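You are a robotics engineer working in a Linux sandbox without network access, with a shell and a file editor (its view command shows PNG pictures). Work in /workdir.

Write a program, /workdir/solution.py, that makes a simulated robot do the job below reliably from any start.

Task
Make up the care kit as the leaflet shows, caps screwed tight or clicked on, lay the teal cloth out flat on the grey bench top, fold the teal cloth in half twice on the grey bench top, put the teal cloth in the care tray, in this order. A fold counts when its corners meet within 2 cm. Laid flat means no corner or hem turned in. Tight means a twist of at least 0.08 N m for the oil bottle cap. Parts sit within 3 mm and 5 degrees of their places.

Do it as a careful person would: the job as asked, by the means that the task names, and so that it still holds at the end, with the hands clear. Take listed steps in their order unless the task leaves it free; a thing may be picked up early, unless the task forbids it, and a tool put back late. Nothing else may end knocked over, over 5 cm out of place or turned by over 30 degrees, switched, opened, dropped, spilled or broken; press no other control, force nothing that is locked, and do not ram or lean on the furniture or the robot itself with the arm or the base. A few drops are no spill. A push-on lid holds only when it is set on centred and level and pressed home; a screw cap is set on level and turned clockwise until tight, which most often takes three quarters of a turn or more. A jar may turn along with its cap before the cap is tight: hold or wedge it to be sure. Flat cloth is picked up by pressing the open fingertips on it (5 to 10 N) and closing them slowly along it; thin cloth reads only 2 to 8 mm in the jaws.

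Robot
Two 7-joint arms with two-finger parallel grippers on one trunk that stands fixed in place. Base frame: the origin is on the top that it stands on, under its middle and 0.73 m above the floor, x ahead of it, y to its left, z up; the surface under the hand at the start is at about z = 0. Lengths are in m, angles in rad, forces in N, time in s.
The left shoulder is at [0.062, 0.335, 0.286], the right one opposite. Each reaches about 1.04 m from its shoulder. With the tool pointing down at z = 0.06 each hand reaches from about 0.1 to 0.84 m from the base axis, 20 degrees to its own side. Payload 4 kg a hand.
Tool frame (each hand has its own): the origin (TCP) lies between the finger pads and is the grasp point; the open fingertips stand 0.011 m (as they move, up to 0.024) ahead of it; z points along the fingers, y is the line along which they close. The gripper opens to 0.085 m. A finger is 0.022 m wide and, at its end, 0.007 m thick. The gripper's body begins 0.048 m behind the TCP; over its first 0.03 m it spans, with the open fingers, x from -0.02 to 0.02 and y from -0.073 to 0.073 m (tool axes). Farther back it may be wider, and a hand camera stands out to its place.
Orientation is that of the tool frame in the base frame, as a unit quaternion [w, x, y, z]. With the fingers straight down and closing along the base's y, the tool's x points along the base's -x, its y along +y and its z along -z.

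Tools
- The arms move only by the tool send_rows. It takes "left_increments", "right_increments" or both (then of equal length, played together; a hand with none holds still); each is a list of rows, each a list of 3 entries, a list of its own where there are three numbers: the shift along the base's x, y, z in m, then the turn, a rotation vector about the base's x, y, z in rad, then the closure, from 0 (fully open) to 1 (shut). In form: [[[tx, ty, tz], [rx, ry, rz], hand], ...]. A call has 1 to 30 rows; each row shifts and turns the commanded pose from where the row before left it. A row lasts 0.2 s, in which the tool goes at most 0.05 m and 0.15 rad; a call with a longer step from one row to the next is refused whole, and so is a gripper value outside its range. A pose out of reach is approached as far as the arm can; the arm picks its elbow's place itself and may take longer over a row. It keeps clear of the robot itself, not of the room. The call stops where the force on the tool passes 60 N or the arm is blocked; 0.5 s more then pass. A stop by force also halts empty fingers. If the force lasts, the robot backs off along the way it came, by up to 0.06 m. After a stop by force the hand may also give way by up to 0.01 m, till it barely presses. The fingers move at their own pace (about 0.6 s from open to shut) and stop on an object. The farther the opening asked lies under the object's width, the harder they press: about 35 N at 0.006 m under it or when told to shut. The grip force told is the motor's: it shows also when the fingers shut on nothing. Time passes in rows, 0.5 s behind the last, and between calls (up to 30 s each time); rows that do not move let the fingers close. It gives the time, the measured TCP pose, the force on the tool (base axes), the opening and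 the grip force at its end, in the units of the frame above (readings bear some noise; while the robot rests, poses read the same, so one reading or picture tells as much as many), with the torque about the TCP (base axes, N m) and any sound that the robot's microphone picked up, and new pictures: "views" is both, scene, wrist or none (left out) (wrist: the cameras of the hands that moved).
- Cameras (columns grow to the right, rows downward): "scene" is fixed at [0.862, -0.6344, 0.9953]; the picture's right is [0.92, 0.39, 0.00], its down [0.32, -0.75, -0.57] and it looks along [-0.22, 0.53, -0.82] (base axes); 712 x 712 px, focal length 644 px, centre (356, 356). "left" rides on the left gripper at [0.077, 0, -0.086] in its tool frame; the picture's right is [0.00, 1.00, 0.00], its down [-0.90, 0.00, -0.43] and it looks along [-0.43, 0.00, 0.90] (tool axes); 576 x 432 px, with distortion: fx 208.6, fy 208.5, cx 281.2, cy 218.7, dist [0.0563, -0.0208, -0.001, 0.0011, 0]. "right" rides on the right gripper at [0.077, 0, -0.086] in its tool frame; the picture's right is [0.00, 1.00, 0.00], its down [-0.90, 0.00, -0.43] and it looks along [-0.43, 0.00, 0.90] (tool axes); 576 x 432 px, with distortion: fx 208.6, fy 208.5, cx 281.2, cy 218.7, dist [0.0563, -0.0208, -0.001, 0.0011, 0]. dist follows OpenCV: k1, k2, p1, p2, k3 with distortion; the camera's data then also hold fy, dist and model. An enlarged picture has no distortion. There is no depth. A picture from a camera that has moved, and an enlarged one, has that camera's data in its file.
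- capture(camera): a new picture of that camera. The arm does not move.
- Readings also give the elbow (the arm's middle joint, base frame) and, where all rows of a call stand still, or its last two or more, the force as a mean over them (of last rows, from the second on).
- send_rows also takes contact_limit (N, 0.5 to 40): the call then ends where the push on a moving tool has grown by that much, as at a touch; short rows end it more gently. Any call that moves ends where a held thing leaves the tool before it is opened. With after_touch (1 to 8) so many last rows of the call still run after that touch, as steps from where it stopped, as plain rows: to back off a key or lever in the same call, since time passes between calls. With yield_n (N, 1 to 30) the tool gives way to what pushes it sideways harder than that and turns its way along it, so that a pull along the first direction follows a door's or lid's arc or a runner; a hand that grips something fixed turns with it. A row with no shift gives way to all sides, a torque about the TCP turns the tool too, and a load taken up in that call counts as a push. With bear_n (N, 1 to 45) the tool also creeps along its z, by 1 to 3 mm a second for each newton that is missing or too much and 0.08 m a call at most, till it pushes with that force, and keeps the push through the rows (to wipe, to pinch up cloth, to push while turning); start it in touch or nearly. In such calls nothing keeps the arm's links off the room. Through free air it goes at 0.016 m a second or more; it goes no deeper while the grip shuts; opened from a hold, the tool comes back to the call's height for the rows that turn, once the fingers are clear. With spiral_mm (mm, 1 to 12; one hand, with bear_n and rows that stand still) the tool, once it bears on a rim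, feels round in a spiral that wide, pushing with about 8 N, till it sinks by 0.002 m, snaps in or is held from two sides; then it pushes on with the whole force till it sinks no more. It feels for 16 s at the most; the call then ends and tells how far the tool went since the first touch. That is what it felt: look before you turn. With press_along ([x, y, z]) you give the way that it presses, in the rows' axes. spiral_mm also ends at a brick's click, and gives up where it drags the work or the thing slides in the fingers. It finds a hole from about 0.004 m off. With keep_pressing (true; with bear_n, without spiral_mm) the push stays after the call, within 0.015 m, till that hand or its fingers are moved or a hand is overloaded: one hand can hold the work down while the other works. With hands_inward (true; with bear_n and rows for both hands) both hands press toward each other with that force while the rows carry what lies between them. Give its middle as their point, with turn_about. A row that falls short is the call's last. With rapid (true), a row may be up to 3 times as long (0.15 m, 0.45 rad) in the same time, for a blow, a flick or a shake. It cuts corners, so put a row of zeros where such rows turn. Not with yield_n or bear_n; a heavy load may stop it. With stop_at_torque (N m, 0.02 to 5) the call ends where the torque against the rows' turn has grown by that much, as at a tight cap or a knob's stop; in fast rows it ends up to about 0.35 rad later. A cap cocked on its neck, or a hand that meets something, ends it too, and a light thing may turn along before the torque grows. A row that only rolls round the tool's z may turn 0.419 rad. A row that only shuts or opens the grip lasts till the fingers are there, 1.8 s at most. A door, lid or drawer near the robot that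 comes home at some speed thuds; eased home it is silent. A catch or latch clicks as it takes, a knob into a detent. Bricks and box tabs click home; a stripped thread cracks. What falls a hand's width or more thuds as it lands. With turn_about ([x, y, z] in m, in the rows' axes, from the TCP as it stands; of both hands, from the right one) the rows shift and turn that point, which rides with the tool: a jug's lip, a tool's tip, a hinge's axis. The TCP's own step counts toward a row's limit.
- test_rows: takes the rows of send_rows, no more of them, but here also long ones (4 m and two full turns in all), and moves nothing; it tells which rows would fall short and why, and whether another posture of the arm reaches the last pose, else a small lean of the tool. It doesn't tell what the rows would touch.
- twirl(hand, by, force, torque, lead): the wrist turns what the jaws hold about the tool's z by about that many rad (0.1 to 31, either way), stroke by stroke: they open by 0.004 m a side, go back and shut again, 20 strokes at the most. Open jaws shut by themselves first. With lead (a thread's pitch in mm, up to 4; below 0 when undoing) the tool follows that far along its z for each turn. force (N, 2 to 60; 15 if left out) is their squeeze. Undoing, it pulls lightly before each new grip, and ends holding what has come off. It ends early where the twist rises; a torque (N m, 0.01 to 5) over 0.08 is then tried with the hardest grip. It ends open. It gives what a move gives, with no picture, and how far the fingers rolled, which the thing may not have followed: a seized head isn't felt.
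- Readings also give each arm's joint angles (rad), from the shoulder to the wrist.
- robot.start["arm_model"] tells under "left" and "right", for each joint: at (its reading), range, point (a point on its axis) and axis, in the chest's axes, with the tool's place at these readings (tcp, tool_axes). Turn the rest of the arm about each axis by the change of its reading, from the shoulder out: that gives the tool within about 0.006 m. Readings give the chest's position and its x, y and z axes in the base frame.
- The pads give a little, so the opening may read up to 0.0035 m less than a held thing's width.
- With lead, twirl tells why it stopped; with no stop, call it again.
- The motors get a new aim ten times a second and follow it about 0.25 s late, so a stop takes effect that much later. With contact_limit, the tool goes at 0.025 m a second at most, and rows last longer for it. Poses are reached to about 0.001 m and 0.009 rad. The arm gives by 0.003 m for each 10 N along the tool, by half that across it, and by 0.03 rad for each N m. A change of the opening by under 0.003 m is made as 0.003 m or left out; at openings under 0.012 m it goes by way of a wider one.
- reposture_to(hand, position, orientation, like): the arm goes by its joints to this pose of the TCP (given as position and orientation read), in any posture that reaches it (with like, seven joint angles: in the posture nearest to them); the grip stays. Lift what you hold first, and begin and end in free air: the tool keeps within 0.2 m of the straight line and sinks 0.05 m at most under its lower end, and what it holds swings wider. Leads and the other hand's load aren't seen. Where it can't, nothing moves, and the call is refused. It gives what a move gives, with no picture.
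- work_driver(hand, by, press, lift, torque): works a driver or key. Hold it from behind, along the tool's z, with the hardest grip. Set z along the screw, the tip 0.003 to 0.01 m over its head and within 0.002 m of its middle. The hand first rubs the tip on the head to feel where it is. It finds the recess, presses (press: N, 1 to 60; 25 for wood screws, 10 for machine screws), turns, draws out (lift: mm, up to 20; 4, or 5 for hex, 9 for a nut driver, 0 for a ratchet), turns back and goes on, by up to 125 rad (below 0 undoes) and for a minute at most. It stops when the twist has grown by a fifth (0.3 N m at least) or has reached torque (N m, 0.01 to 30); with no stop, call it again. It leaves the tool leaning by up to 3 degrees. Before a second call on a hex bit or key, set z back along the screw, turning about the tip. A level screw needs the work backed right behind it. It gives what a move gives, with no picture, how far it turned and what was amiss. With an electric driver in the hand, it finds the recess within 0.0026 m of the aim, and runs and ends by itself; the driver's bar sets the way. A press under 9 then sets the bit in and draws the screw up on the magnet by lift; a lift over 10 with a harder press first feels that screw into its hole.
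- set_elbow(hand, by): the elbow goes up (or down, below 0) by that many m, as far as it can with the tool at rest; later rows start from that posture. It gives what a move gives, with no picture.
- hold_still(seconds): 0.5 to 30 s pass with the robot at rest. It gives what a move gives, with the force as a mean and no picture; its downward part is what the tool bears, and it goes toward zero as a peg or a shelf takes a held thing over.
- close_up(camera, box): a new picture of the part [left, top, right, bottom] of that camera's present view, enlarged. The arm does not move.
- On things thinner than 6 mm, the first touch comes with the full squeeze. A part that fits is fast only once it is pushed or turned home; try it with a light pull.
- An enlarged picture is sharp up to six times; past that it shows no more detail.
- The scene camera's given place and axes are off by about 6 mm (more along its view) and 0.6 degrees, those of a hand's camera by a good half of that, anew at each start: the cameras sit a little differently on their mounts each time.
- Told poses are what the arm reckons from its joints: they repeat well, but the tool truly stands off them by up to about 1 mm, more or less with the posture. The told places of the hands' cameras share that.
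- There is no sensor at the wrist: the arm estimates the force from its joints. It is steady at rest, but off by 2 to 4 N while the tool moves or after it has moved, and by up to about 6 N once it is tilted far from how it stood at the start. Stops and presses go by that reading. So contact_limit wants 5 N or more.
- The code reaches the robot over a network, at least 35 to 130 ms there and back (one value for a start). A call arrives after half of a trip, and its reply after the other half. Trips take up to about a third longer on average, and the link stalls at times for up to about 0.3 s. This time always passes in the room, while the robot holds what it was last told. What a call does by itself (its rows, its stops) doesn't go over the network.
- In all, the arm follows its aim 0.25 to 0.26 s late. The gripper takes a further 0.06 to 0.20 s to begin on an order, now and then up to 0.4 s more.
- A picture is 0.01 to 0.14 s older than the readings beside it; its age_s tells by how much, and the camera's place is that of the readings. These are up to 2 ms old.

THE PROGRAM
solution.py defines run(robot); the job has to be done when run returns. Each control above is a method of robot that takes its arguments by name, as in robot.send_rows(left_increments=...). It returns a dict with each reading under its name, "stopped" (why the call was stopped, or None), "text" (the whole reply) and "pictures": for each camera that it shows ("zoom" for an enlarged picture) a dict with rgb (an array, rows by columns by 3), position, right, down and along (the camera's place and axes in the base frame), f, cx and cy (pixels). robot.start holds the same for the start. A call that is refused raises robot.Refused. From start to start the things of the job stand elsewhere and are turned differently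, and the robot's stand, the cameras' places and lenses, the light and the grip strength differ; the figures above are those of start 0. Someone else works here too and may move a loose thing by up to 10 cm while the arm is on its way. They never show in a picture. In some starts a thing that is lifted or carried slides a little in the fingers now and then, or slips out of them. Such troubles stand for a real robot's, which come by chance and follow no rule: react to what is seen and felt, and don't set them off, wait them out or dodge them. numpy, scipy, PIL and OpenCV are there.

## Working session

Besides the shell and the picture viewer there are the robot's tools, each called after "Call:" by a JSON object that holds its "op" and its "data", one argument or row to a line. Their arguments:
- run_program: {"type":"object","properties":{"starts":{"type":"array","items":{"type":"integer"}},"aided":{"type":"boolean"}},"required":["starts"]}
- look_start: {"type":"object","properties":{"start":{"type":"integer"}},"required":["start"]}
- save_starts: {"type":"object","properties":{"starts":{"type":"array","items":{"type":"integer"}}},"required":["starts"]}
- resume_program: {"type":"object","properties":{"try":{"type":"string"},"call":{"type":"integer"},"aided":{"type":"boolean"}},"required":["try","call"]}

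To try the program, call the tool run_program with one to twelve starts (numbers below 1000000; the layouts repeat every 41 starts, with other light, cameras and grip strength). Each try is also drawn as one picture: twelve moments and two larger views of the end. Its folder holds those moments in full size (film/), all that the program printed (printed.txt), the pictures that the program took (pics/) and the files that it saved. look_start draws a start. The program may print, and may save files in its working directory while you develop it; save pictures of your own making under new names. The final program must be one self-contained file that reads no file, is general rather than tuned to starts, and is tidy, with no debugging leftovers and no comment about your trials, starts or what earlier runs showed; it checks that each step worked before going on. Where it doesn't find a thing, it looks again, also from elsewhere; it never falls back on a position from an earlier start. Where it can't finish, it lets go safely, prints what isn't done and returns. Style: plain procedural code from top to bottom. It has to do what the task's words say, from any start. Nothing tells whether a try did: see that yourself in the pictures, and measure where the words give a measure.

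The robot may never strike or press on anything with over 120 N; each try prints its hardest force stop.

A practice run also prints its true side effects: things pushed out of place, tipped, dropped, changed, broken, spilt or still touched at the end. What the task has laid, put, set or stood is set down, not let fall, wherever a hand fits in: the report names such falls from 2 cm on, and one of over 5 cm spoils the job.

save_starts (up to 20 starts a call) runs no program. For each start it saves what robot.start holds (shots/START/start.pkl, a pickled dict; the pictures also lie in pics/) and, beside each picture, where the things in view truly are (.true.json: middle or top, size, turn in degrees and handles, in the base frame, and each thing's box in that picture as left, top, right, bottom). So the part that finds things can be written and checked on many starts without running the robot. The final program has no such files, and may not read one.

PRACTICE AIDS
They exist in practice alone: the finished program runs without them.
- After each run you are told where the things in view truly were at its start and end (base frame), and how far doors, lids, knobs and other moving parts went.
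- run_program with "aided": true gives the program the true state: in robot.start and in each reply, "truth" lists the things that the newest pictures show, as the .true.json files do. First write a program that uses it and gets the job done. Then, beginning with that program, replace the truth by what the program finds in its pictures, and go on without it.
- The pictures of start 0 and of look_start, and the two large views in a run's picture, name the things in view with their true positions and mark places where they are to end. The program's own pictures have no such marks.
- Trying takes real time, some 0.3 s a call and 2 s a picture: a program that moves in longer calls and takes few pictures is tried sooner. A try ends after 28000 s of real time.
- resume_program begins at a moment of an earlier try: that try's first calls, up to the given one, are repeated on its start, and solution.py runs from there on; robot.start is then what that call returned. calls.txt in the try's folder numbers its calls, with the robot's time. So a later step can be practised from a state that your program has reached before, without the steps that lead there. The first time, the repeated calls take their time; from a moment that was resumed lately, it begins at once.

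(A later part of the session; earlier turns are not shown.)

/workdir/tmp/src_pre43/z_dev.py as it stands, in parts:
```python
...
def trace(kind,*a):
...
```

Call:
{"op": "run_program", "data": {
  "starts": [73,206,218,207,205,217,215,76,234,213,208,224],
  "aided": true
}}

```text
start 73: the program ran to its end; ended at 250 s after 151 calls; force stops 0; side effects: none; picture: runs/043_start73/film.png
truly, at the start (base frame, m): care tray middle [0.518, 0.227, 0.015], turned 6.0 degrees; beeswax tin middle [0.644, 0.442, 0.028], turned -129.0 degrees; wood soap bottle middle [0.558, 0.452, 0.054], turned 87.0 degrees; worktop oil bottle middle [0.474, 0.456, 0.061], turned 87.0 degrees; oil bottle cap middle [0.478, 0.53, 0.017], turned 87.0 degrees; soap bottle cap middle [0.5, 0.596, 0.01], turned -30.0 degrees; beeswax tin lid middle [0.618, 0.621, 0.007], turned -40.0 degrees; teal cloth middle [0.526, -0.01, 0.022], its own corners [[0.561, -0.117, 0.001], [0.564, -0.015, 0.001], [0.431, 0.075, 0.001], [0.552, -0.049, 0.042]], 17% lying open; grey bench top top [0.34, 0.113, 0.0], turned 90.0 degrees; care tray top [0.522, 0.193, 0.006], turned 6.0 degrees; care goods board middle [0.56, 0.487, 0.004], turned 87.0 degrees; worktop care leaflet middle [0.26, 0.112, 0.133], turned 90.0 degrees; beige shorts middle [0.217, 0.555, 0.037], its own corners (two of the hem, then the upper outer ends) [[0.226, 0.606, 0.005], [0.107, 0.599, 0.005], [0.094, 0.49, 0.009], [0.244, 0.465, 0.007]], the middle of its top edge [0.139, 0.536, 0.005], 19% lying open; clothes tub middle [0.205, 0.561, 0.03], turned -180.0 degrees; laser bracket middle [0.76, 0.723, 0.311], slid to -0.0 (shut 0.0, open 0.16)
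truly, at the end (base frame, m): care tray middle [0.518, 0.227, 0.015], turned 6.0 degrees; beeswax tin middle [0.564, 0.331, 0.026], turned 9.0 degrees; wood soap bottle middle [0.503, 0.323, 0.052], turned -1.0 degrees; worktop oil bottle middle [0.474, 0.456, 0.061], turned 87.0 degrees; oil bottle cap middle [0.478, 0.53, 0.017], turned 87.0 degrees; soap bottle cap middle [0.5, 0.596, 0.01], turned -30.0 degrees; beeswax tin lid middle [0.564, 0.331, 0.043], turned -107.0 degrees; teal cloth middle [0.524, -0.01, 0.021], its own corners [[0.561, -0.116, 0.001], [0.564, -0.015, 0.001], [0.431, 0.075, 0.001], [0.549, -0.046, 0.041]], 18% lying open; grey bench top top [0.34, 0.113, 0.0], turned 90.0 degrees; care tray top [0.522, 0.193, 0.006], turned 6.0 degrees; care goods board middle [0.56, 0.487, 0.004], turned 87.0 degrees; worktop care leaflet middle [0.26, 0.112, 0.133], turned 90.0 degrees; laser bracket middle [0.76, 0.723, 0.311], slid to -0.0 (shut 0.0, open 0.16)
truly, parts that move: laser bracket slides from 0 (shut) to 160 (open) mm: -0 at the start, -0 to -0 on the way, -0 at the end; laser pole crank turns from 0 (shut) to 2880 (open) degrees: -0 at the start, -0 to -0 on the way, -0 at the end; blue quick clamp release tab slides from 0 (shut) to 4 (open) mm: -0 at the start, -0 to -0 on the way, -0 at the end; blue quick clamp sliding jaw slides from 0 (shut) to 120 (open) mm: 70 at the start, 70 to 70 on the way, 70 at the end

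start 206: the program ran to its end; ended at 309 s after 188 calls; force stops 0; side effects: none; picture: runs/043_start206/film.png
truly, at the start (base frame, m): care tray middle [0.509, 0.302, 0.015], turned 3.0 degrees; beeswax tin middle [0.644, 0.518, 0.028], turned 90.0 degrees; wood soap bottle middle [0.543, 0.498, 0.054], turned 166.0 degrees; worktop oil bottle middle [0.402, 0.519, 0.05], turned -90.0 degrees; oil bottle cap middle [0.49, 0.477, 0.014], turned 15.0 degrees; soap bottle cap middle [0.587, 0.57, 0.018], turned -74.0 degrees; beeswax tin lid middle [0.566, 0.67, 0.007], turned 134.0 degrees; teal cloth middle [0.559, 0.096, 0.02], its own corners [[0.616, 0.002, 0.002], [0.604, 0.1, 0.007], [0.438, 0.151, 0.004], [0.611, 0.097, 0.008]], 17% lying open; grey bench top top [0.34, 0.163, 0.0], turned 90.0 degrees; care tray top [0.511, 0.267, 0.006], turned 3.0 degrees; worktop care leaflet middle [0.26, 0.162, 0.133], turned 90.0 degrees; care goods board middle [0.56, 0.55, 0.004], turned 90.0 degrees; beige shorts middle [0.217, 0.605, 0.037], its own corners (two of the hem, then the upper outer ends) [[0.226, 0.656, 0.005], [0.107, 0.649, 0.005], [0.094, 0.54, 0.009], [0.243, 0.515, 0.007]], the middle of its top edge [0.139, 0.587, 0.005], 19% lying open; clothes tub middle [0.204, 0.611, 0.03], turned 180.0 degrees; laser bracket middle [0.76, 0.773, 0.311], slid to -0.0 (shut 0.0, open 0.16)
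truly, at the end (base frame, m): care tray middle [0.502, 0.242, 0.015], turned 5.0 degrees; beeswax tin middle [0.551, 0.344, 0.026], turned 2.0 degrees; wood soap bottle middle [0.489, 0.338, 0.052], turned -49.0 degrees; worktop oil bottle middle [0.402, 0.519, 0.05], turned -90.0 degrees; oil bottle cap middle [0.49, 0.477, 0.014], turned 15.0 degrees; soap bottle cap middle [0.587, 0.57, 0.018], turned -74.0 degrees; beeswax tin lid middle [0.551, 0.344, 0.043], turned -12.0 degrees; teal cloth middle [0.564, 0.05, 0.017], its own corners [[0.626, 0.01, 0.001], [0.607, 0.065, 0.007], [0.436, 0.087, 0.001], [0.615, 0.062, 0.006]], 17% lying open; grey bench top top [0.34, 0.163, 0.0], turned 90.0 degrees; care tray top [0.505, 0.207, 0.006], turned 5.0 degrees; care goods board middle [0.56, 0.55, 0.004], turned 90.0 degrees; laser bracket middle [0.76, 0.773, 0.311], slid to -0.0 (shut 0.0, open 0.16); worktop care leaflet middle [0.26, 0.162, 0.133], turned 90.0 degrees
truly, parts that move: laser bracket slides from 0 (shut) to 160 (open) mm: -0 at the start, -0 to -0 on the way, -0 at the end; laser pole crank turns from 0 (shut) to 2880 (open) degrees: -0 at the start, -0 to -0 on the way, -0 at the end; blue quick clamp release tab slides from 0 (shut) to 4 (open) mm: -0 at the start, -0 to -0 on the way, -0 at the end; blue quick clamp sliding jaw slides from 0 (shut) to 120 (open) mm: 70 at the start, 70 to 70 on the way, 70 at the end

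start 218: the program ran to its end; ended at 230 s after 153 calls; force stops 0; side effects: none; picture: runs/043_start218/film.png
truly, at the start (base frame, m): care tray middle [0.547, 0.239, 0.015], turned -6.0 degrees; beeswax tin middle [0.655, 0.446, 0.028], turned -129.0 degrees; wood soap bottle middle [0.538, 0.443, 0.054], turned -13.0 degrees; worktop oil bottle middle [0.475, 0.48, 0.061], turned 153.0 degrees; oil bottle cap middle [0.467, 0.572, 0.014], turned -67.0 degrees; soap bottle cap middle [0.545, 0.548, 0.018], turned -145.0 degrees; beeswax tin lid middle [0.613, 0.582, 0.011], turned -4.0 degrees; teal cloth middle [0.588, 0.032, 0.022], its own corners [[0.641, -0.058, 0.001], [0.612, 0.039, 0.001], [0.487, 0.11, 0.001], [0.633, 0.023, 0.045]], 16% lying open; grey bench top top [0.34, 0.113, 0.0], turned 90.0 degrees; care tray top [0.543, 0.204, 0.006], turned -6.0 degrees; worktop care leaflet middle [0.26, 0.112, 0.133], turned 90.0 degrees; care goods board middle [0.56, 0.5, 0.004], turned 90.0 degrees; beige shorts middle [0.217, 0.555, 0.037], its own corners (two of the hem, then the upper outer ends) [[0.226, 0.606, 0.005], [0.107, 0.599, 0.005], [0.094, 0.49, 0.009], [0.244, 0.465, 0.007]], the middle of its top edge [0.139, 0.536, 0.005], 19% lying open; clothes tub middle [0.205, 0.561, 0.03], turned -180.0 degrees; laser bracket middle [0.76, 0.723, 0.311], slid to -0.0 (shut 0.0, open 0.16)
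truly, at the end (base frame, m): care tray middle [0.547, 0.239, 0.015], turned -6.0 degrees; beeswax tin middle [0.655, 0.446, 0.028], turned -129.0 degrees; wood soap bottle middle [0.552, 0.336, 0.052], turned -73.0 degrees; worktop oil bottle middle [0.494, 0.342, 0.059], turned 174.0 degrees; oil bottle cap middle [0.467, 0.572, 0.014], turned -67.0 degrees; soap bottle cap middle [0.552, 0.336, 0.095], turned 77.0 degrees; beeswax tin lid middle [0.613, 0.582, 0.011], turned -4.0 degrees; teal cloth middle [0.588, 0.031, 0.022], its own corners [[0.641, -0.058, 0.001], [0.612, 0.039, 0.001], [0.487, 0.109, 0.001], [0.633, 0.023, 0.045]], 16% lying open; grey bench top top [0.34, 0.113, 0.0], turned 90.0 degrees; care tray top [0.543, 0.204, 0.006], turned -6.0 degrees; care goods board middle [0.56, 0.5, 0.004], turned 90.0 degrees; laser bracket middle [0.76, 0.723, 0.311], slid to -0.0 (shut 0.0, open 0.16); beige shorts middle [0.217, 0.555, 0.037], its own corners (two of the hem, then the upper outer ends) [[0.226, 0.606, 0.005], [0.107, 0.599, 0.005], [0.094, 0.49, 0.009], [0.244, 0.465, 0.007]], the middle of its top edge [0.139, 0.536, 0.005], 19% lying open
truly, parts that move: laser bracket slides from 0 (shut) to 160 (open) mm: -0 at the start, -0 to -0 on the way, -0 at the end; laser pole crank turns from 0 (shut) to 2880 (open) degrees: -0 at the start, -0 to -0 on the way, -0 at the end; blue quick clamp release tab slides from 0 (shut) to 4 (open) mm: -0 at the start, -0 to -0 on the way, -0 at the end

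start 207: the program ran to its end; ended at 239 s after 153 calls; force stops 0; side effects: none; picture: runs/043_start207/film.png
truly, at the start (base frame, m): care tray middle [0.532, 0.308, 0.015], turned 91.0 degrees; beeswax tin middle [0.644, 0.468, 0.028], turned 90.0 degrees; wood soap bottle middle [0.56, 0.464, 0.054], turned 90.0 degrees; worktop oil bottle middle [0.492, 0.455, 0.061], turned 135.0 degrees; oil bottle cap middle [0.495, 0.531, 0.017], turned 126.0 degrees; soap bottle cap middle [0.502, 0.612, 0.01], turned 169.0 degrees; beeswax tin lid middle [0.623, 0.58, 0.012], turned 44.0 degrees; teal cloth middle [0.571, 0.004, 0.021], its own corners [[0.606, -0.1, 0.001], [0.588, -0.011, 0.002], [0.482, 0.106, 0.001], [0.61, -0.014, 0.035]], 19% lying open; grey bench top top [0.34, 0.113, 0.0], turned 90.0 degrees; care tray top [0.567, 0.308, 0.006], turned 91.0 degrees; worktop care leaflet middle [0.26, 0.112, 0.133], turned 90.0 degrees; care goods board middle [0.56, 0.5, 0.004], turned 90.0 degrees; laser bracket middle [0.76, 0.723, 0.311], slid to -0.0 (shut 0.0, open 0.16); beige shorts middle [0.217, 0.555, 0.037], its own corners (two of the hem, then the upper outer ends) [[0.226, 0.606, 0.005], [0.107, 0.599, 0.005], [0.094, 0.49, 0.009], [0.244, 0.465, 0.007]], the middle of its top edge [0.139, 0.536, 0.005], 19% lying open; laser pole crank middle [0.822, 0.78, 0.2], turned to -0.0 degrees (shut 0.0, open 2880.0); clothes tub middle [0.205, 0.561, 0.03], turned -180.0 degrees
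truly, at the end (base frame, m): care tray middle [0.533, 0.308, 0.015], turned 91.0 degrees; beeswax tin middle [0.435, 0.364, 0.026], turned 75.0 degrees; wood soap bottle middle [0.436, 0.301, 0.052], turned 87.0 degrees; worktop oil bottle middle [0.492, 0.455, 0.061], turned 135.0 degrees; oil bottle cap middle [0.495, 0.531, 0.017], turned 126.0 degrees; soap bottle cap middle [0.502, 0.612, 0.01], turned 169.0 degrees; beeswax tin lid middle [0.435, 0.364, 0.043], turned 33.0 degrees; teal cloth middle [0.571, 0.004, 0.021], its own corners [[0.606, -0.1, 0.001], [0.588, -0.011, 0.002], [0.482, 0.106, 0.001], [0.61, -0.014, 0.035]], 19% lying open; grey bench top top [0.34, 0.113, 0.0], turned 90.0 degrees; care tray top [0.568, 0.308, 0.006], turned 91.0 degrees; care goods board middle [0.56, 0.5, 0.004], turned 90.0 degrees; laser bracket middle [0.76, 0.723, 0.311], slid to -0.0 (shut 0.0, open 0.16); beige shorts middle [0.217, 0.555, 0.037], its own corners (two of the hem, then the upper outer ends) [[0.226, 0.606, 0.005], [0.107, 0.599, 0.005], [0.094, 0.49, 0.009], [0.244, 0.465, 0.007]], the middle of its top edge [0.139, 0.536, 0.005], 19% lying open
truly, parts that move: laser bracket slides from 0 (shut) to 160 (open) mm: -0 at the start, -0 to -0 on the way, -0 at the end; laser pole crank turns from 0 (shut) to 2880 (open) degrees: -0 at the start, -0 to -0 on the way, -0 at the end; blue quick clamp sliding jaw slides from 0 (shut) to 120 (open) mm: 70 at the start, 70 to 70 on the way, 70 at the end

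start 205: the program ran to its end; ended at 296 s after 181 calls; force stops 0; side effects: none; picture: runs/043_start205/film.png
truly, at the start (base frame, m): care tray middle [0.551, 0.288, 0.015], turned 82.0 degrees; beeswax tin middle [0.685, 0.477, 0.028], turned -174.0 degrees; wood soap bottle middle [0.551, 0.453, 0.054], turned 161.0 degrees; worktop oil bottle middle [0.49, 0.464, 0.061], turned 92.0 degrees; oil bottle cap middle [0.442, 0.526, 0.015], turned -43.0 degrees; soap bottle cap middle [0.55, 0.516, 0.018], turned 160.0 degrees; beeswax tin lid middle [0.62, 0.582, 0.012], turned 62.0 degrees; teal cloth middle [0.516, -0.015, 0.019], its own corners [[0.54, -0.124, 0.001], [0.534, -0.014, 0.001], [0.412, 0.083, 0.011], [0.575, -0.045, 0.001]], 24% lying open; grey bench top top [0.34, 0.112, 0.0], turned 90.0 degrees; care tray top [0.586, 0.283, 0.006], turned 82.0 degrees; worktop care leaflet middle [0.26, 0.112, 0.133], turned 90.0 degrees; care goods board middle [0.573, 0.502, 0.004], turned 92.0 degrees; beige shorts middle [0.217, 0.555, 0.037], its own corners (two of the hem, then the upper outer ends) [[0.227, 0.606, 0.005], [0.107, 0.599, 0.005], [0.095, 0.49, 0.009], [0.244, 0.465, 0.007]], the middle of its top edge [0.14, 0.536, 0.005], 19% lying open; laser bracket middle [0.76, 0.723, 0.311], slid to -0.0 (shut 0.0, open 0.16); clothes tub middle [0.205, 0.561, 0.03], turned 180.0 degrees
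truly, at the end (base frame, m): care tray middle [0.551, 0.288, 0.015], turned 82.0 degrees; beeswax tin middle [0.462, 0.357, 0.026], turned 85.0 degrees; wood soap bottle middle [0.455, 0.295, 0.052], turned 99.0 degrees; worktop oil bottle middle [0.49, 0.464, 0.061], turned 92.0 degrees; oil bottle cap middle [0.442, 0.526, 0.015], turned -42.0 degrees; soap bottle cap middle [0.55, 0.516, 0.018], turned 160.0 degrees; beeswax tin lid middle [0.462, 0.357, 0.043], turned -106.0 degrees; teal cloth middle [0.516, -0.015, 0.019], its own corners [[0.54, -0.124, 0.001], [0.534, -0.014, 0.001], [0.412, 0.083, 0.011], [0.575, -0.045, 0.001]], 24% lying open; grey bench top top [0.34, 0.112, 0.0], turned 90.0 degrees; care tray top [0.586, 0.283, 0.006], turned 82.0 degrees; care goods board middle [0.573, 0.502, 0.004], turned 92.0 degrees; laser bracket middle [0.76, 0.723, 0.311], slid to -0.0 (shut 0.0, open 0.16); beige shorts middle [0.217, 0.555, 0.037], its own corners (two of the hem, then the upper outer ends) [[0.227, 0.606, 0.005], [0.107, 0.599, 0.005], [0.095, 0.49, 0.009], [0.244, 0.465, 0.007]], the middle of its top edge [0.14, 0.536, 0.005], 19% lying open
truly, parts that move: laser bracket slides from 0 (shut) to 160 (open) mm: -0 at the start, -0 to -0 on the way, -0 at the end; laser pole crank turns from 0 (shut) to 2880 (open) degrees: -0 at the start, -0 to -0 on the way, -0 at the end; blue quick clamp sliding jaw slides from 0 (shut) to 120 (open) mm: 70 at the start, 70 to 70 on the way, 70 at the end

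start 217: the program ran to its end; ended at 258 s after 153 calls; force stops 0; side effects: none; picture: runs/043_start217/film.png
truly, at the start (base frame, m): care tray middle [0.516, 0.238, 0.015], turned -85.0 degrees; beeswax tin middle [0.689, 0.518, 0.026], turned 75.0 degrees; wood soap bottle middle [0.526, 0.443, 0.054], turned 168.0 degrees; worktop oil bottle middle [0.62, 0.442, 0.061], turned 21.0 degrees; oil bottle cap middle [0.456, 0.483, 0.017], turned 159.0 degrees; soap bottle cap middle [0.6, 0.614, 0.01], turned -81.0 degrees; beeswax tin lid middle [0.537, 0.541, 0.015], turned -49.0 degrees; teal cloth middle [0.502, -0.002, 0.02], its own corners [[0.537, -0.11, 0.001], [0.511, -0.012, 0.002], [0.402, 0.063, 0.001], [0.544, -0.01, 0.04]], 19% lying open; grey bench top top [0.34, 0.113, 0.0], turned 90.0 degrees; care tray top [0.481, 0.235, 0.006], turned -85.0 degrees; worktop care leaflet middle [0.26, 0.112, 0.133], turned 90.0 degrees; care goods board middle [0.552, 0.497, 0.004], turned 88.0 degrees; beige shorts middle [0.217, 0.555, 0.037], its own corners (two of the hem, then the upper outer ends) [[0.226, 0.606, 0.005], [0.107, 0.599, 0.005], [0.094, 0.49, 0.009], [0.244, 0.465, 0.007]], the middle of its top edge [0.139, 0.536, 0.005], 19% lying open; clothes tub middle [0.205, 0.561, 0.03], turned -180.0 degrees; laser bracket middle [0.76, 0.723, 0.311], slid to -0.0 (shut 0.0, open 0.16)
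truly, at the end (base frame, m): care tray middle [0.515, 0.239, 0.015], turned -85.0 degrees; beeswax tin middle [0.689, 0.518, 0.026], turned 75.0 degrees; wood soap bottle middle [0.612, 0.252, 0.052], turned -86.0 degrees; worktop oil bottle middle [0.607, 0.31, 0.059], turned 95.0 degrees; oil bottle cap middle [0.456, 0.483, 0.017], turned 159.0 degrees; soap bottle cap middle [0.612, 0.252, 0.095], turned 107.0 degrees; beeswax tin lid middle [0.537, 0.541, 0.015], turned -49.0 degrees; teal cloth middle [0.502, -0.002, 0.02], its own corners [[0.537, -0.11, 0.001], [0.511, -0.012, 0.002], [0.402, 0.063, 0.001], [0.544, -0.01, 0.04]], 19% lying open; grey bench top top [0.34, 0.113, 0.0], turned 90.0 degrees; care tray top [0.48, 0.236, 0.006], turned -85.0 degrees; care goods board middle [0.552, 0.497, 0.004], turned 88.0 degrees; laser bracket middle [0.76, 0.723, 0.311], slid to -0.0 (shut 0.0, open 0.16); beige shorts middle [0.217, 0.555, 0.037], its own corners (two of the hem, then the upper outer ends) [[0.226, 0.606, 0.005], [0.107, 0.599, 0.005], [0.094, 0.49, 0.009], [0.244, 0.465, 0.007]], the middle of its top edge [0.139, 0.536, 0.005], 19% lying open
truly, parts that move: laser bracket slides from 0 (shut) to 160 (open) mm: -0 at the start, -0 to -0 on the way, -0 at the end; laser pole crank turns from 0 (shut) to 2880 (open) degrees: -0 at the start, -0 to -0 on the way, -0 at the end; blue quick clamp sliding jaw slides from 0 (shut) to 120 (open) mm: 70 at the start, 70 to 70 on the way, 70 at the end; blue quick clamp lever turns from 0 (shut) to 24 (open) degrees: -0 at the start, -0 to -0 on the way, -0 at the end

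start 215: the program ran to its end; ended at 223 s after 149 calls; force stops 0; side effects: none; picture: runs/043_start215/film.png
truly, at the start (base frame, m): care tray middle [0.54, 0.288, 0.015], turned 63.0 degrees; beeswax tin middle [0.671, 0.487, 0.028], turned 104.0 degrees; wood soap bottle middle [0.547, 0.495, 0.054], turned 35.0 degrees; worktop oil bottle middle [0.401, 0.506, 0.052], turned -91.0 degrees; oil bottle cap middle [0.429, 0.596, 0.014], turned -126.0 degrees; soap bottle cap middle [0.585, 0.589, 0.018], turned -153.0 degrees; beeswax tin lid middle [0.615, 0.667, 0.007], turned 3.0 degrees; teal cloth middle [0.499, 0.055, 0.018], its own corners [[0.555, -0.057, 0.005], [0.519, 0.048, 0.001], [0.397, 0.102, 0.001], [0.512, 0.039, 0.048]], 20% lying open; grey bench top top [0.34, 0.163, 0.0], turned 90.0 degrees; care tray top [0.571, 0.272, 0.006], turned 63.0 degrees; care goods board middle [0.559, 0.545, 0.004], turned 86.0 degrees; worktop care leaflet middle [0.26, 0.162, 0.133], turned 90.0 degrees; beige shorts middle [0.216, 0.605, 0.037], its own corners (two of the hem, then the upper outer ends) [[0.226, 0.656, 0.005], [0.105, 0.649, 0.005], [0.093, 0.54, 0.009], [0.243, 0.515, 0.007]], the middle of its top edge [0.138, 0.587, 0.005], 19% lying open; laser bracket middle [0.76, 0.773, 0.311], slid to -0.0 (shut 0.0, open 0.16); clothes tub middle [0.204, 0.611, 0.03], turned 180.0 degrees; laser pole crank middle [0.822, 0.83, 0.2], turned to -0.0 degrees (shut 0.0, open 2880.0)
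truly, at the end (base frame, m): care tray middle [0.54, 0.288, 0.015], turned 63.0 degrees; beeswax tin middle [0.479, 0.383, 0.026], turned 58.0 degrees; wood soap bottle middle [0.452, 0.328, 0.052], turned 65.0 degrees; worktop oil bottle middle [0.401, 0.506, 0.052], turned -91.0 degrees; oil bottle cap middle [0.429, 0.596, 0.014], turned -126.0 degrees; soap bottle cap middle [0.585, 0.589, 0.018], turned -153.0 degrees; beeswax tin lid middle [0.479, 0.383, 0.043], turned 175.0 degrees; teal cloth middle [0.499, 0.055, 0.018], its own corners [[0.555, -0.057, 0.005], [0.519, 0.048, 0.001], [0.397, 0.102, 0.001], [0.512, 0.039, 0.048]], 20% lying open; grey bench top top [0.34, 0.163, 0.0], turned 90.0 degrees; care tray top [0.571, 0.273, 0.006], turned 63.0 degrees; care goods board middle [0.559, 0.545, 0.004], turned 86.0 degrees; laser bracket middle [0.76, 0.773, 0.311], slid to -0.0 (shut 0.0, open 0.16); worktop care leaflet middle [0.26, 0.162, 0.133], turned 90.0 degrees
truly, parts that move: laser bracket slides from 0 (shut) to 160 (open) mm: -0 at the start, -0 to -0 on the way, -0 at the end; laser pole crank turns from 0 (shut) to 2880 (open) degrees: -0 at the start, -0 to -0 on the way, -0 at the end; blue quick clamp release tab slides from 0 (shut) to 4 (open) mm: -0 at the start, -0 to -0 on the way, -0 at the end; blue quick clamp sliding jaw slides from 0 (shut) to 120 (open) mm: 70 at the start, 70 to 70 on the way, 70 at the end

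start 76: the program ran to its end; ended at 331 s after 194 calls; force stops 0; side effects: none; picture: runs/043_start76/film.png
truly, at the start (base frame, m): care tray middle [0.508, 0.23, 0.015], turned -13.0 degrees; beeswax tin middle [0.642, 0.503, 0.028], turned 32.0 degrees; wood soap bottle middle [0.552, 0.436, 0.054], turned -127.0 degrees; worktop oil bottle middle [0.457, 0.48, 0.061], turned 28.0 degrees; oil bottle cap middle [0.45, 0.558, 0.017], turned -126.0 degrees; soap bottle cap middle [0.628, 0.576, 0.014], turned -94.0 degrees; beeswax tin lid middle [0.559, 0.615, 0.007], turned 36.0 degrees; teal cloth middle [0.513, -0.02, 0.022], its own corners [[0.546, -0.124, 0.001], [0.545, -0.021, 0.001], [0.426, 0.051, 0.001], [0.543, -0.049, 0.056]], 18% lying open; grey bench top top [0.34, 0.112, 0.0], turned 90.0 degrees; care tray top [0.5, 0.196, 0.006], turned -13.0 degrees; worktop care leaflet middle [0.26, 0.112, 0.133], turned 90.0 degrees; care goods board middle [0.56, 0.5, 0.004], turned 90.0 degrees; beige shorts middle [0.217, 0.555, 0.037], its own corners (two of the hem, then the upper outer ends) [[0.227, 0.606, 0.005], [0.107, 0.599, 0.005], [0.095, 0.49, 0.009], [0.244, 0.465, 0.007]], the middle of its top edge [0.14, 0.536, 0.005], 19% lying open; clothes tub middle [0.205, 0.561, 0.03], turned 180.0 degrees
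truly, at the end (base frame, m): care tray middle [0.509, 0.229, 0.015], turned -13.0 degrees; beeswax tin middle [0.642, 0.503, 0.028], turned 32.0 degrees; wood soap bottle middle [0.526, 0.325, 0.052], turned -1.0 degrees; worktop oil bottle middle [0.467, 0.337, 0.059], turned -13.0 degrees; oil bottle cap middle [0.45, 0.558, 0.017], turned -126.0 degrees; soap bottle cap middle [0.526, 0.325, 0.095], turned -61.0 degrees; beeswax tin lid middle [0.559, 0.615, 0.007], turned 36.0 degrees; teal cloth middle [0.513, -0.02, 0.022], its own corners [[0.546, -0.124, 0.001], [0.545, -0.021, 0.001], [0.426, 0.051, 0.001], [0.543, -0.049, 0.055]], 18% lying open; grey bench top top [0.34, 0.112, 0.0], turned 90.0 degrees; care tray top [0.501, 0.195, 0.006], turned -13.0 degrees; care goods board middle [0.56, 0.5, 0.004], turned 90.0 degrees; laser bracket middle [0.76, 0.723, 0.311], slid to -0.0 (shut 0.0, open 0.16); beige shorts middle [0.217, 0.555, 0.037], its own corners (two of the hem, then the upper outer ends) [[0.227, 0.606, 0.005], [0.107, 0.599, 0.005], [0.095, 0.49, 0.009], [0.244, 0.465, 0.007]], the middle of its top edge [0.14, 0.536, 0.005], 19% lying open
truly, parts that move: laser bracket slides from 0 (shut) to 160 (open) mm: -0 at the start, -0 to -0 on the way, -0 at the end; laser pole crank turns from 0 (shut) to 2880 (open) degrees: -0 at the start, -0 to -0 on the way, -0 at the end; blue quick clamp release tab slides from 0 (shut) to 4 (open) mm: -0 at the start, -0 to -0 on the way, -0 at the end; blue quick clamp sliding jaw slides from 0 (shut) to 120 (open) mm: 70 at the start, 70 to 70 on the way, 70 at the end

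start 234: the program ran to its end; ended at 234 s after 151 calls; force stops 0; side effects: none; picture: runs/043_start234/film.png
truly, at the start (base frame, m): care tray middle [0.549, 0.266, 0.015], turned 8.0 degrees; beeswax tin middle [0.676, 0.493, 0.028], turned 33.0 degrees; wood soap bottle middle [0.554, 0.451, 0.054], turned -161.0 degrees; worktop oil bottle middle [0.397, 0.518, 0.054], turned -90.0 degrees; oil bottle cap middle [0.494, 0.573, 0.014], turned -172.0 degrees; soap bottle cap middle [0.567, 0.589, 0.013], turned -1.0 degrees; beeswax tin lid middle [0.64, 0.586, 0.011], turned -61.0 degrees; teal cloth middle [0.575, 0.013, 0.018], its own corners [[0.641, -0.086, 0.001], [0.6, 0.0, 0.002], [0.46, 0.068, 0.001], [0.631, 0.044, 0.001]], 23% lying open; grey bench top top [0.34, 0.113, 0.0], turned 90.0 degrees; care tray top [0.553, 0.232, 0.006], turned 8.0 degrees; care goods board middle [0.56, 0.5, 0.004], turned 90.0 degrees; worktop care leaflet middle [0.26, 0.112, 0.133], turned 90.0 degrees; laser bracket middle [0.76, 0.723, 0.311], slid to -0.0 (shut 0.0, open 0.16); beige shorts middle [0.216, 0.555, 0.037], its own corners (two of the hem, then the upper outer ends) [[0.226, 0.606, 0.005], [0.105, 0.599, 0.005], [0.093, 0.49, 0.009], [0.243, 0.466, 0.007]], the middle of its top edge [0.138, 0.537, 0.005], 19% lying open; blue quick clamp release tab middle [0.507, 0.941, 0.163], slid to -0.0 (shut 0.0, open 0.004); clothes tub middle [0.204, 0.561, 0.03], turned -180.0 degrees
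truly, at the end (base frame, m): care tray middle [0.549, 0.266, 0.015], turned 8.0 degrees; beeswax tin middle [0.594, 0.37, 0.026], turned 3.0 degrees; wood soap bottle middle [0.53, 0.362, 0.052], turned 48.0 degrees; worktop oil bottle middle [0.397, 0.518, 0.054], turned -90.0 degrees; oil bottle cap middle [0.494, 0.573, 0.014], turned -172.0 degrees; soap bottle cap middle [0.567, 0.589, 0.013], turned -1.0 degrees; beeswax tin lid middle [0.594, 0.37, 0.043], turned -9.0 degrees; teal cloth middle [0.575, 0.013, 0.018], its own corners [[0.641, -0.086, 0.001], [0.6, 0.0, 0.002], [0.46, 0.068, 0.001], [0.631, 0.044, 0.001]], 23% lying open; grey bench top top [0.34, 0.113, 0.0], turned 90.0 degrees; care tray top [0.554, 0.232, 0.006], turned 8.0 degrees; care goods board middle [0.56, 0.5, 0.004], turned 90.0 degrees; laser bracket middle [0.76, 0.723, 0.311], slid to -0.0 (shut 0.0, open 0.16); beige shorts middle [0.216, 0.555, 0.037], its own corners (two of the hem, then the upper outer ends) [[0.226, 0.606, 0.005], [0.105, 0.599, 0.005], [0.093, 0.49, 0.009], [0.243, 0.466, 0.007]], the middle of its top edge [0.138, 0.537, 0.005], 19% lying open
truly, parts that move: laser bracket slides from 0 (shut) to 160 (open) mm: -0 at the start, -0 to -0 on the way, -0 at the end; blue quick clamp release tab slides from 0 (shut) to 4 (open) mm: -0 at the start, -0 to -0 on the way, -0 at the end; laser pole crank turns from 0 (shut) to 2880 (open) degrees: -0 at the start, -0 to -0 on the way, -0 at the end; blue quick clamp sliding jaw slides from 0 (shut) to 120 (open) mm: 70 at the start, 70 to 70 on the way, 70 at the end

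start 213: the program ran to its end; ended at 364 s after 211 calls; force stops 0; side effects: none; picture: runs/043_start213/film.png
truly, at the start (base frame, m): care tray middle [0.539, 0.219, 0.015], turned 31.0 degrees; beeswax tin middle [0.681, 0.454, 0.028], turned -71.0 degrees; wood soap bottle middle [0.605, 0.364, 0.018], turned 179.0 degrees; worktop oil bottle middle [0.476, 0.464, 0.061], turned 90.0 degrees; oil bottle cap middle [0.464, 0.522, 0.017], turned 176.0 degrees; soap bottle cap middle [0.562, 0.613, 0.01], turned -135.0 degrees; beeswax tin lid middle [0.637, 0.571, 0.013], turned -73.0 degrees; teal cloth middle [0.568, 0.038, 0.03], its own corners [[0.606, -0.072, 0.001], [0.582, 0.052, 0.001], [0.493, 0.162, 0.007], [0.615, 0.039, 0.02]], 19% lying open; grey bench top top [0.34, 0.112, 0.0], turned 90.0 degrees; care tray top [0.557, 0.189, 0.006], turned 31.0 degrees; worktop care leaflet middle [0.26, 0.112, 0.133], turned 90.0 degrees; beige shorts middle [0.217, 0.555, 0.037], its own corners (two of the hem, then the upper outer ends) [[0.227, 0.606, 0.005], [0.107, 0.599, 0.005], [0.095, 0.49, 0.009], [0.244, 0.465, 0.007]], the middle of its top edge [0.14, 0.536, 0.005], 19% lying open; care goods board middle [0.56, 0.5, 0.004], turned 90.0 degrees; clothes tub middle [0.205, 0.561, 0.03], turned 180.0 degrees
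truly, at the end (base frame, m): care tray middle [0.539, 0.219, 0.015], turned 31.0 degrees; beeswax tin middle [0.54, 0.331, 0.026], turned 29.0 degrees; wood soap bottle middle [0.485, 0.3, 0.052], turned 32.0 degrees; worktop oil bottle middle [0.476, 0.464, 0.061], turned 90.0 degrees; oil bottle cap middle [0.464, 0.522, 0.017], turned 176.0 degrees; soap bottle cap middle [0.562, 0.613, 0.01], turned -135.0 degrees; beeswax tin lid middle [0.54, 0.331, 0.043], turned -49.0 degrees; teal cloth middle [0.57, 0.038, 0.026], its own corners [[0.606, -0.073, 0.001], [0.582, 0.052, 0.001], [0.497, 0.162, 0.011], [0.615, 0.025, 0.001]], 19% lying open; grey bench top top [0.34, 0.112, 0.0], turned 90.0 degrees; care tray top [0.557, 0.189, 0.006], turned 31.0 degrees; care goods board middle [0.56, 0.5, 0.004], turned 90.0 degrees; worktop care leaflet middle [0.26, 0.112, 0.133], turned 90.0 degrees; laser bracket middle [0.76, 0.723, 0.311], slid to -0.0 (shut 0.0, open 0.16)
truly, parts that move: laser bracket slides from 0 (shut) to 160 (open) mm: -0 at the start, -0 to -0 on the way, -0 at the end; laser pole crank turns from 0 (shut) to 2880 (open) degrees: -0 at the start, -0 to -0 on the way, -0 at the end; blue quick clamp sliding jaw slides from 0 (shut) to 120 (open) mm: 70 at the start, 70 to 70 on the way, 70 at the end

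start 208: the program ran to its end; ended at 251 s after 150 calls; force stops 0; side effects: none; picture: runs/043_start208/film.png
truly, at the start (base frame, m): care tray middle [0.564, 0.303, 0.015], turned 98.0 degrees; beeswax tin middle [0.694, 0.55, 0.026], turned -90.0 degrees; wood soap bottle middle [0.56, 0.464, 0.054], turned 90.0 degrees; worktop oil bottle middle [0.476, 0.464, 0.061], turned 90.0 degrees; oil bottle cap middle [0.444, 0.518, 0.017], turned 32.0 degrees; soap bottle cap middle [0.614, 0.62, 0.01], turned -170.0 degrees; beeswax tin lid middle [0.528, 0.57, 0.013], turned -32.0 degrees; teal cloth middle [0.506, -0.011, 0.021], its own corners [[0.542, -0.131, 0.004], [0.509, -0.019, 0.001], [0.405, 0.068, 0.001], [0.566, -0.012, 0.011]], 21% lying open; grey bench top top [0.34, 0.113, 0.0], turned 90.0 degrees; care tray top [0.598, 0.308, 0.006], turned 98.0 degrees; pilot drill battery release button middle [0.271, 0.941, 0.191], slid to -0.0 (shut 0.0, open 0.004); cabinet screwdriver battery release button middle [0.14, 0.931, 0.191], slid to -0.0 (shut 0.0, open 0.004); pilot drill middle [0.269, 1.009, 0.288], turned 2.0 degrees; cabinet screwdriver middle [0.14, 0.986, 0.285], turned 0.0 degrees; worktop care leaflet middle [0.26, 0.112, 0.133], turned 90.0 degrees; pilot drill battery middle [0.269, 1.0, 0.176], turned 2.0 degrees
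truly, at the end (base frame, m): care tray middle [0.564, 0.303, 0.015], turned 98.0 degrees; beeswax tin middle [0.46, 0.346, 0.026], turned 102.0 degrees; wood soap bottle middle [0.468, 0.284, 0.052], turned 90.0 degrees; worktop oil bottle middle [0.476, 0.464, 0.061], turned 90.0 degrees; oil bottle cap middle [0.444, 0.518, 0.017], turned 32.0 degrees; soap bottle cap middle [0.614, 0.62, 0.01], turned -170.0 degrees; beeswax tin lid middle [0.46, 0.346, 0.043], turned 133.0 degrees; teal cloth middle [0.506, -0.011, 0.021], its own corners [[0.542, -0.131, 0.004], [0.509, -0.019, 0.001], [0.405, 0.068, 0.001], [0.566, -0.012, 0.011]], 21% lying open; grey bench top top [0.34, 0.113, 0.0], turned 90.0 degrees; care tray top [0.598, 0.308, 0.006], turned 98.0 degrees; care goods board middle [0.56, 0.5, 0.004], turned 90.0 degrees; laser bracket middle [0.76, 0.723, 0.311], slid to -0.0 (shut 0.0, open 0.16); beige shorts middle [0.217, 0.555, 0.037], its own corners (two of the hem, then the upper outer ends) [[0.226, 0.606, 0.005], [0.107, 0.599, 0.005], [0.094, 0.49, 0.009], [0.244, 0.465, 0.007]], the middle of its top edge [0.139, 0.536, 0.005], 19% lying open
truly, parts that move: pilot drill battery release button slides from 0 (shut) to 4 (open) mm: -0 at the start, -0 to -0 on the way, -0 at the end; cabinet screwdriver battery release button slides from 0 (shut) to 4 (open) mm: -0 at the start, -0 to -0 on the way, -0 at the end; laser bracket slides from 0 (shut) to 160 (open) mm: -0 at the start, -0 to -0 on the way, -0 at the end; laser pole crank turns from 0 (shut) to 2880 (open) degrees: -0 at the start, -0 to -0 on the way, -0 at the end; blue quick clamp release tab slides from 0 (shut) to 4 (open) mm: -0 at the start, -0 to -0 on the way, -0 at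 the end

start 224: the program ran to its end; ended at 240 s after 148 calls; force stops 0; side effects: none; picture: runs/043_start224/film.png
truly, at the start (base frame, m): care tray middle [0.55, 0.252, 0.015], turned 68.0 degrees; beeswax tin middle [0.68, 0.455, 0.028], turned 34.0 degrees; wood soap bottle middle [0.579, 0.461, 0.054], turned 91.0 degrees; worktop oil bottle middle [0.459, 0.472, 0.061], turned 150.0 degrees; oil bottle cap middle [0.494, 0.534, 0.017], turned 91.0 degrees; soap bottle cap middle [0.524, 0.617, 0.01], turned 46.0 degrees; beeswax tin lid middle [0.616, 0.617, 0.007], turned 44.0 degrees; teal cloth middle [0.513, 0.007, 0.017], its own corners [[0.561, -0.107, 0.003], [0.548, -0.007, 0.001], [0.413, 0.085, 0.001], [0.501, -0.027, 0.025]], 22% lying open; grey bench top top [0.34, 0.112, 0.0], turned 90.0 degrees; care tray top [0.582, 0.239, 0.006], turned 68.0 degrees; worktop care leaflet middle [0.26, 0.112, 0.133], turned 90.0 degrees; care goods board middle [0.579, 0.497, 0.004], turned 91.0 degrees; beige shorts middle [0.217, 0.555, 0.037], its own corners (two of the hem, then the upper outer ends) [[0.227, 0.606, 0.005], [0.107, 0.599, 0.005], [0.095, 0.49, 0.009], [0.244, 0.465, 0.007]], the middle of its top edge [0.14, 0.536, 0.005], 19% lying open; clothes tub middle [0.205, 0.561, 0.03], turned 180.0 degrees; laser bracket middle [0.76, 0.723, 0.311], slid to -0.0 (shut 0.0, open 0.16)
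truly, at the end (base frame, m): care tray middle [0.55, 0.252, 0.015], turned 68.0 degrees; beeswax tin middle [0.482, 0.342, 0.026], turned 66.0 degrees; wood soap bottle middle [0.458, 0.284, 0.052], turned 68.0 degrees; worktop oil bottle middle [0.459, 0.472, 0.061], turned 150.0 degrees; oil bottle cap middle [0.494, 0.534, 0.017], turned 91.0 degrees; soap bottle cap middle [0.524, 0.617, 0.01], turned 46.0 degrees; beeswax tin lid middle [0.482, 0.342, 0.043], turned 129.0 degrees; teal cloth middle [0.513, 0.007, 0.017], its own corners [[0.561, -0.107, 0.003], [0.548, -0.007, 0.001], [0.413, 0.085, 0.001], [0.501, -0.027, 0.025]], 22% lying open; grey bench top top [0.34, 0.112, 0.0], turned 90.0 degrees; care tray top [0.583, 0.239, 0.006], turned 68.0 degrees; care goods board middle [0.579, 0.497, 0.004], turned 91.0 degrees; laser bracket middle [0.76, 0.723, 0.311], slid to -0.0 (shut 0.0, open 0.16); beige shorts middle [0.217, 0.555, 0.037], its own corners (two of the hem, then the upper outer ends) [[0.227, 0.606, 0.005], [0.107, 0.599, 0.005], [0.095, 0.49, 0.009], [0.244, 0.465, 0.007]], the middle of its top edge [0.14, 0.536, 0.005], 19% lying open
truly, parts that move: laser bracket slides from 0 (shut) to 160 (open) mm: -0 at the start, -0 to -0 on the way, -0 at the end; laser pole crank turns from 0 (shut) to 2880 (open) degrees: -0 at the start, -0 to -0 on the way, -0 at the end; blue quick clamp release tab slides from 0 (shut) to 4 (open) mm: -0 at the start, -0 to -0 on the way, -0 at the end; blue quick clamp sliding jaw slides from 0 (shut) to 120 (open) mm: 70 at the start, 70 to 70 on the way, 70 at the end
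```

```bash
cd /workdir; python3 strip.py solution.py 2>&1 | tail -3; wc -l solution.py; grep -c "trace(" solution.py; for s in 73 206 218 207 205 217 215 76 234 213 208 224; do echo "== $s"; awk '/DROPPED|NOFLIP/{p=1} p' runs/043_start$s/log.txt | grep -E "^(DROPPED|NOFLIP|PLAN|DRAW|FOLLOW|ALLHOME|WALL|FAILED|found (tin lid|soap bottle cap))" | awk '/^found tin lid/{match($0,/tilt [0-9.]+/); printf "L:%s ", substr($0,RSTART+5,RLENGTH-5); next} /^found soap/{match($0,/tilt [0-9.]+/); printf "C:%s ", substr($0,RSTART+5,RLENGTH-5); next} /^FOLLOW/{match($0,/ [0-9]\.[0-9]+ /); printf "F%s", substr($0,RSTART,5); printf " "; next} /^PLAN/{match($0,/ [0-9]+\.[0-9]+ [0-9.]+ [0-9.]+ (True|False)/); printf "| PLAN%s ", substr($0,RSTART,RLENGTH); next} {printf "%s ", $1}'; echo; done
```

```text
shadows in run {'name'}
long []
2176 lines
2173 solution.py
0
== 73
DROPPED L:0.0 C:0.0 F 1.08 F 1.01 DROPPED L:0.0 C:0.0 | PLAN 1.0991 0.0 0.0743 False F 1.08 F 1.06 L:2.8 C:0.0 ALLHOME 
== 206
DROPPED L:0.0 C:0.0 F 1.14 F 0.93 DROPPED L:0.0 C:0.0 | PLAN 1.1053 0.0 0.0743 False F 1.24 F 1.21 L:2.7 C:0.0 ALLHOME 
== 218
DROPPED L:11.5 C:0.0 F 1.18 F 1.23 DROPPED L:11.8 C:0.0 | PLAN 0.7971 0.0 0.0459 False F 1.22 F 1.22 L:11.3 C:0.5 ALLHOME 
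== 207
DROPPED L:0.0 C:0.0 F 1.12 F 1.13 DROPPED L:0.0 C:0.0 | PLAN 1.0011 0.0 0.0743 False F 1.11 F 1.15 L:2.6 C:0.0 ALLHOME 
== 205
DROPPED L:0.0 C:0.0 L:0.0 C:0.0 L:0.0 C:5.9 F 1.00 F 0.88 DROPPED L:0.0 C:0.0 | PLAN 0.994 0.0 0.0743 False F 1.15 F 1.09 L:3.6 C:0.0 ALLHOME 
== 217
DROPPED L:0.0 C:0.0 F 1.25 F 1.17 DROPPED L:0.0 C:0.0 | PLAN 0.7314 0.0 0.0459 False F 1.25 F 1.22 L:0.0 C:1.2 ALLHOME 
== 215
DROPPED L:0.0 C:0.0 F 0.77 F 0.89 DROPPED L:0.0 C:0.0 | PLAN 1.0156 0.0 0.0743 False F 1.03 F 1.06 L:1.1 C:0.0 ALLHOME 
== 76
DROPPED L:0.0 C:0.0 F 1.24 F 1.21 DROPPED L:0.0 C:0.0 | PLAN 0.7891 0.0 0.0459 False F 1.29 F 1.33 L:0.0 C:0.3 ALLHOME 
== 234
DROPPED L:0.0 C:87.6 F 0.79 F 0.91 DROPPED L:0.0 C:88.0 | PLAN 1.0941 0.0 0.0743 False F 1.05 F 1.05 L:3.9 C:87.9 ALLHOME 
== 213
DROPPED L:0.0 C:5.0 F 0.94 F 0.96 DROPPED L:0.0 C:0.0 | PLAN 1.0518 0.0 0.0743 False F 1.14 F 1.14 L:3.5 C:0.0 ALLHOME 
== 208
DROPPED L:0.0 C:0.0 F 0.83 F 0.83 DROPPED L:0.0 C:0.0 | PLAN 0.9935 0.0 0.0743 False F 1.10 F 1.10 L:1.9 C:0.0 ALLHOME 
== 224
DROPPED L:0.0 C:0.0 F 0.75 F 0.93 DROPPED L:0.0 C:0.0 | PLAN 0.9997 0.0 0.0743 False F 1.09 F 1.13 L:0.9 C:0.0 ALLHOME 
```

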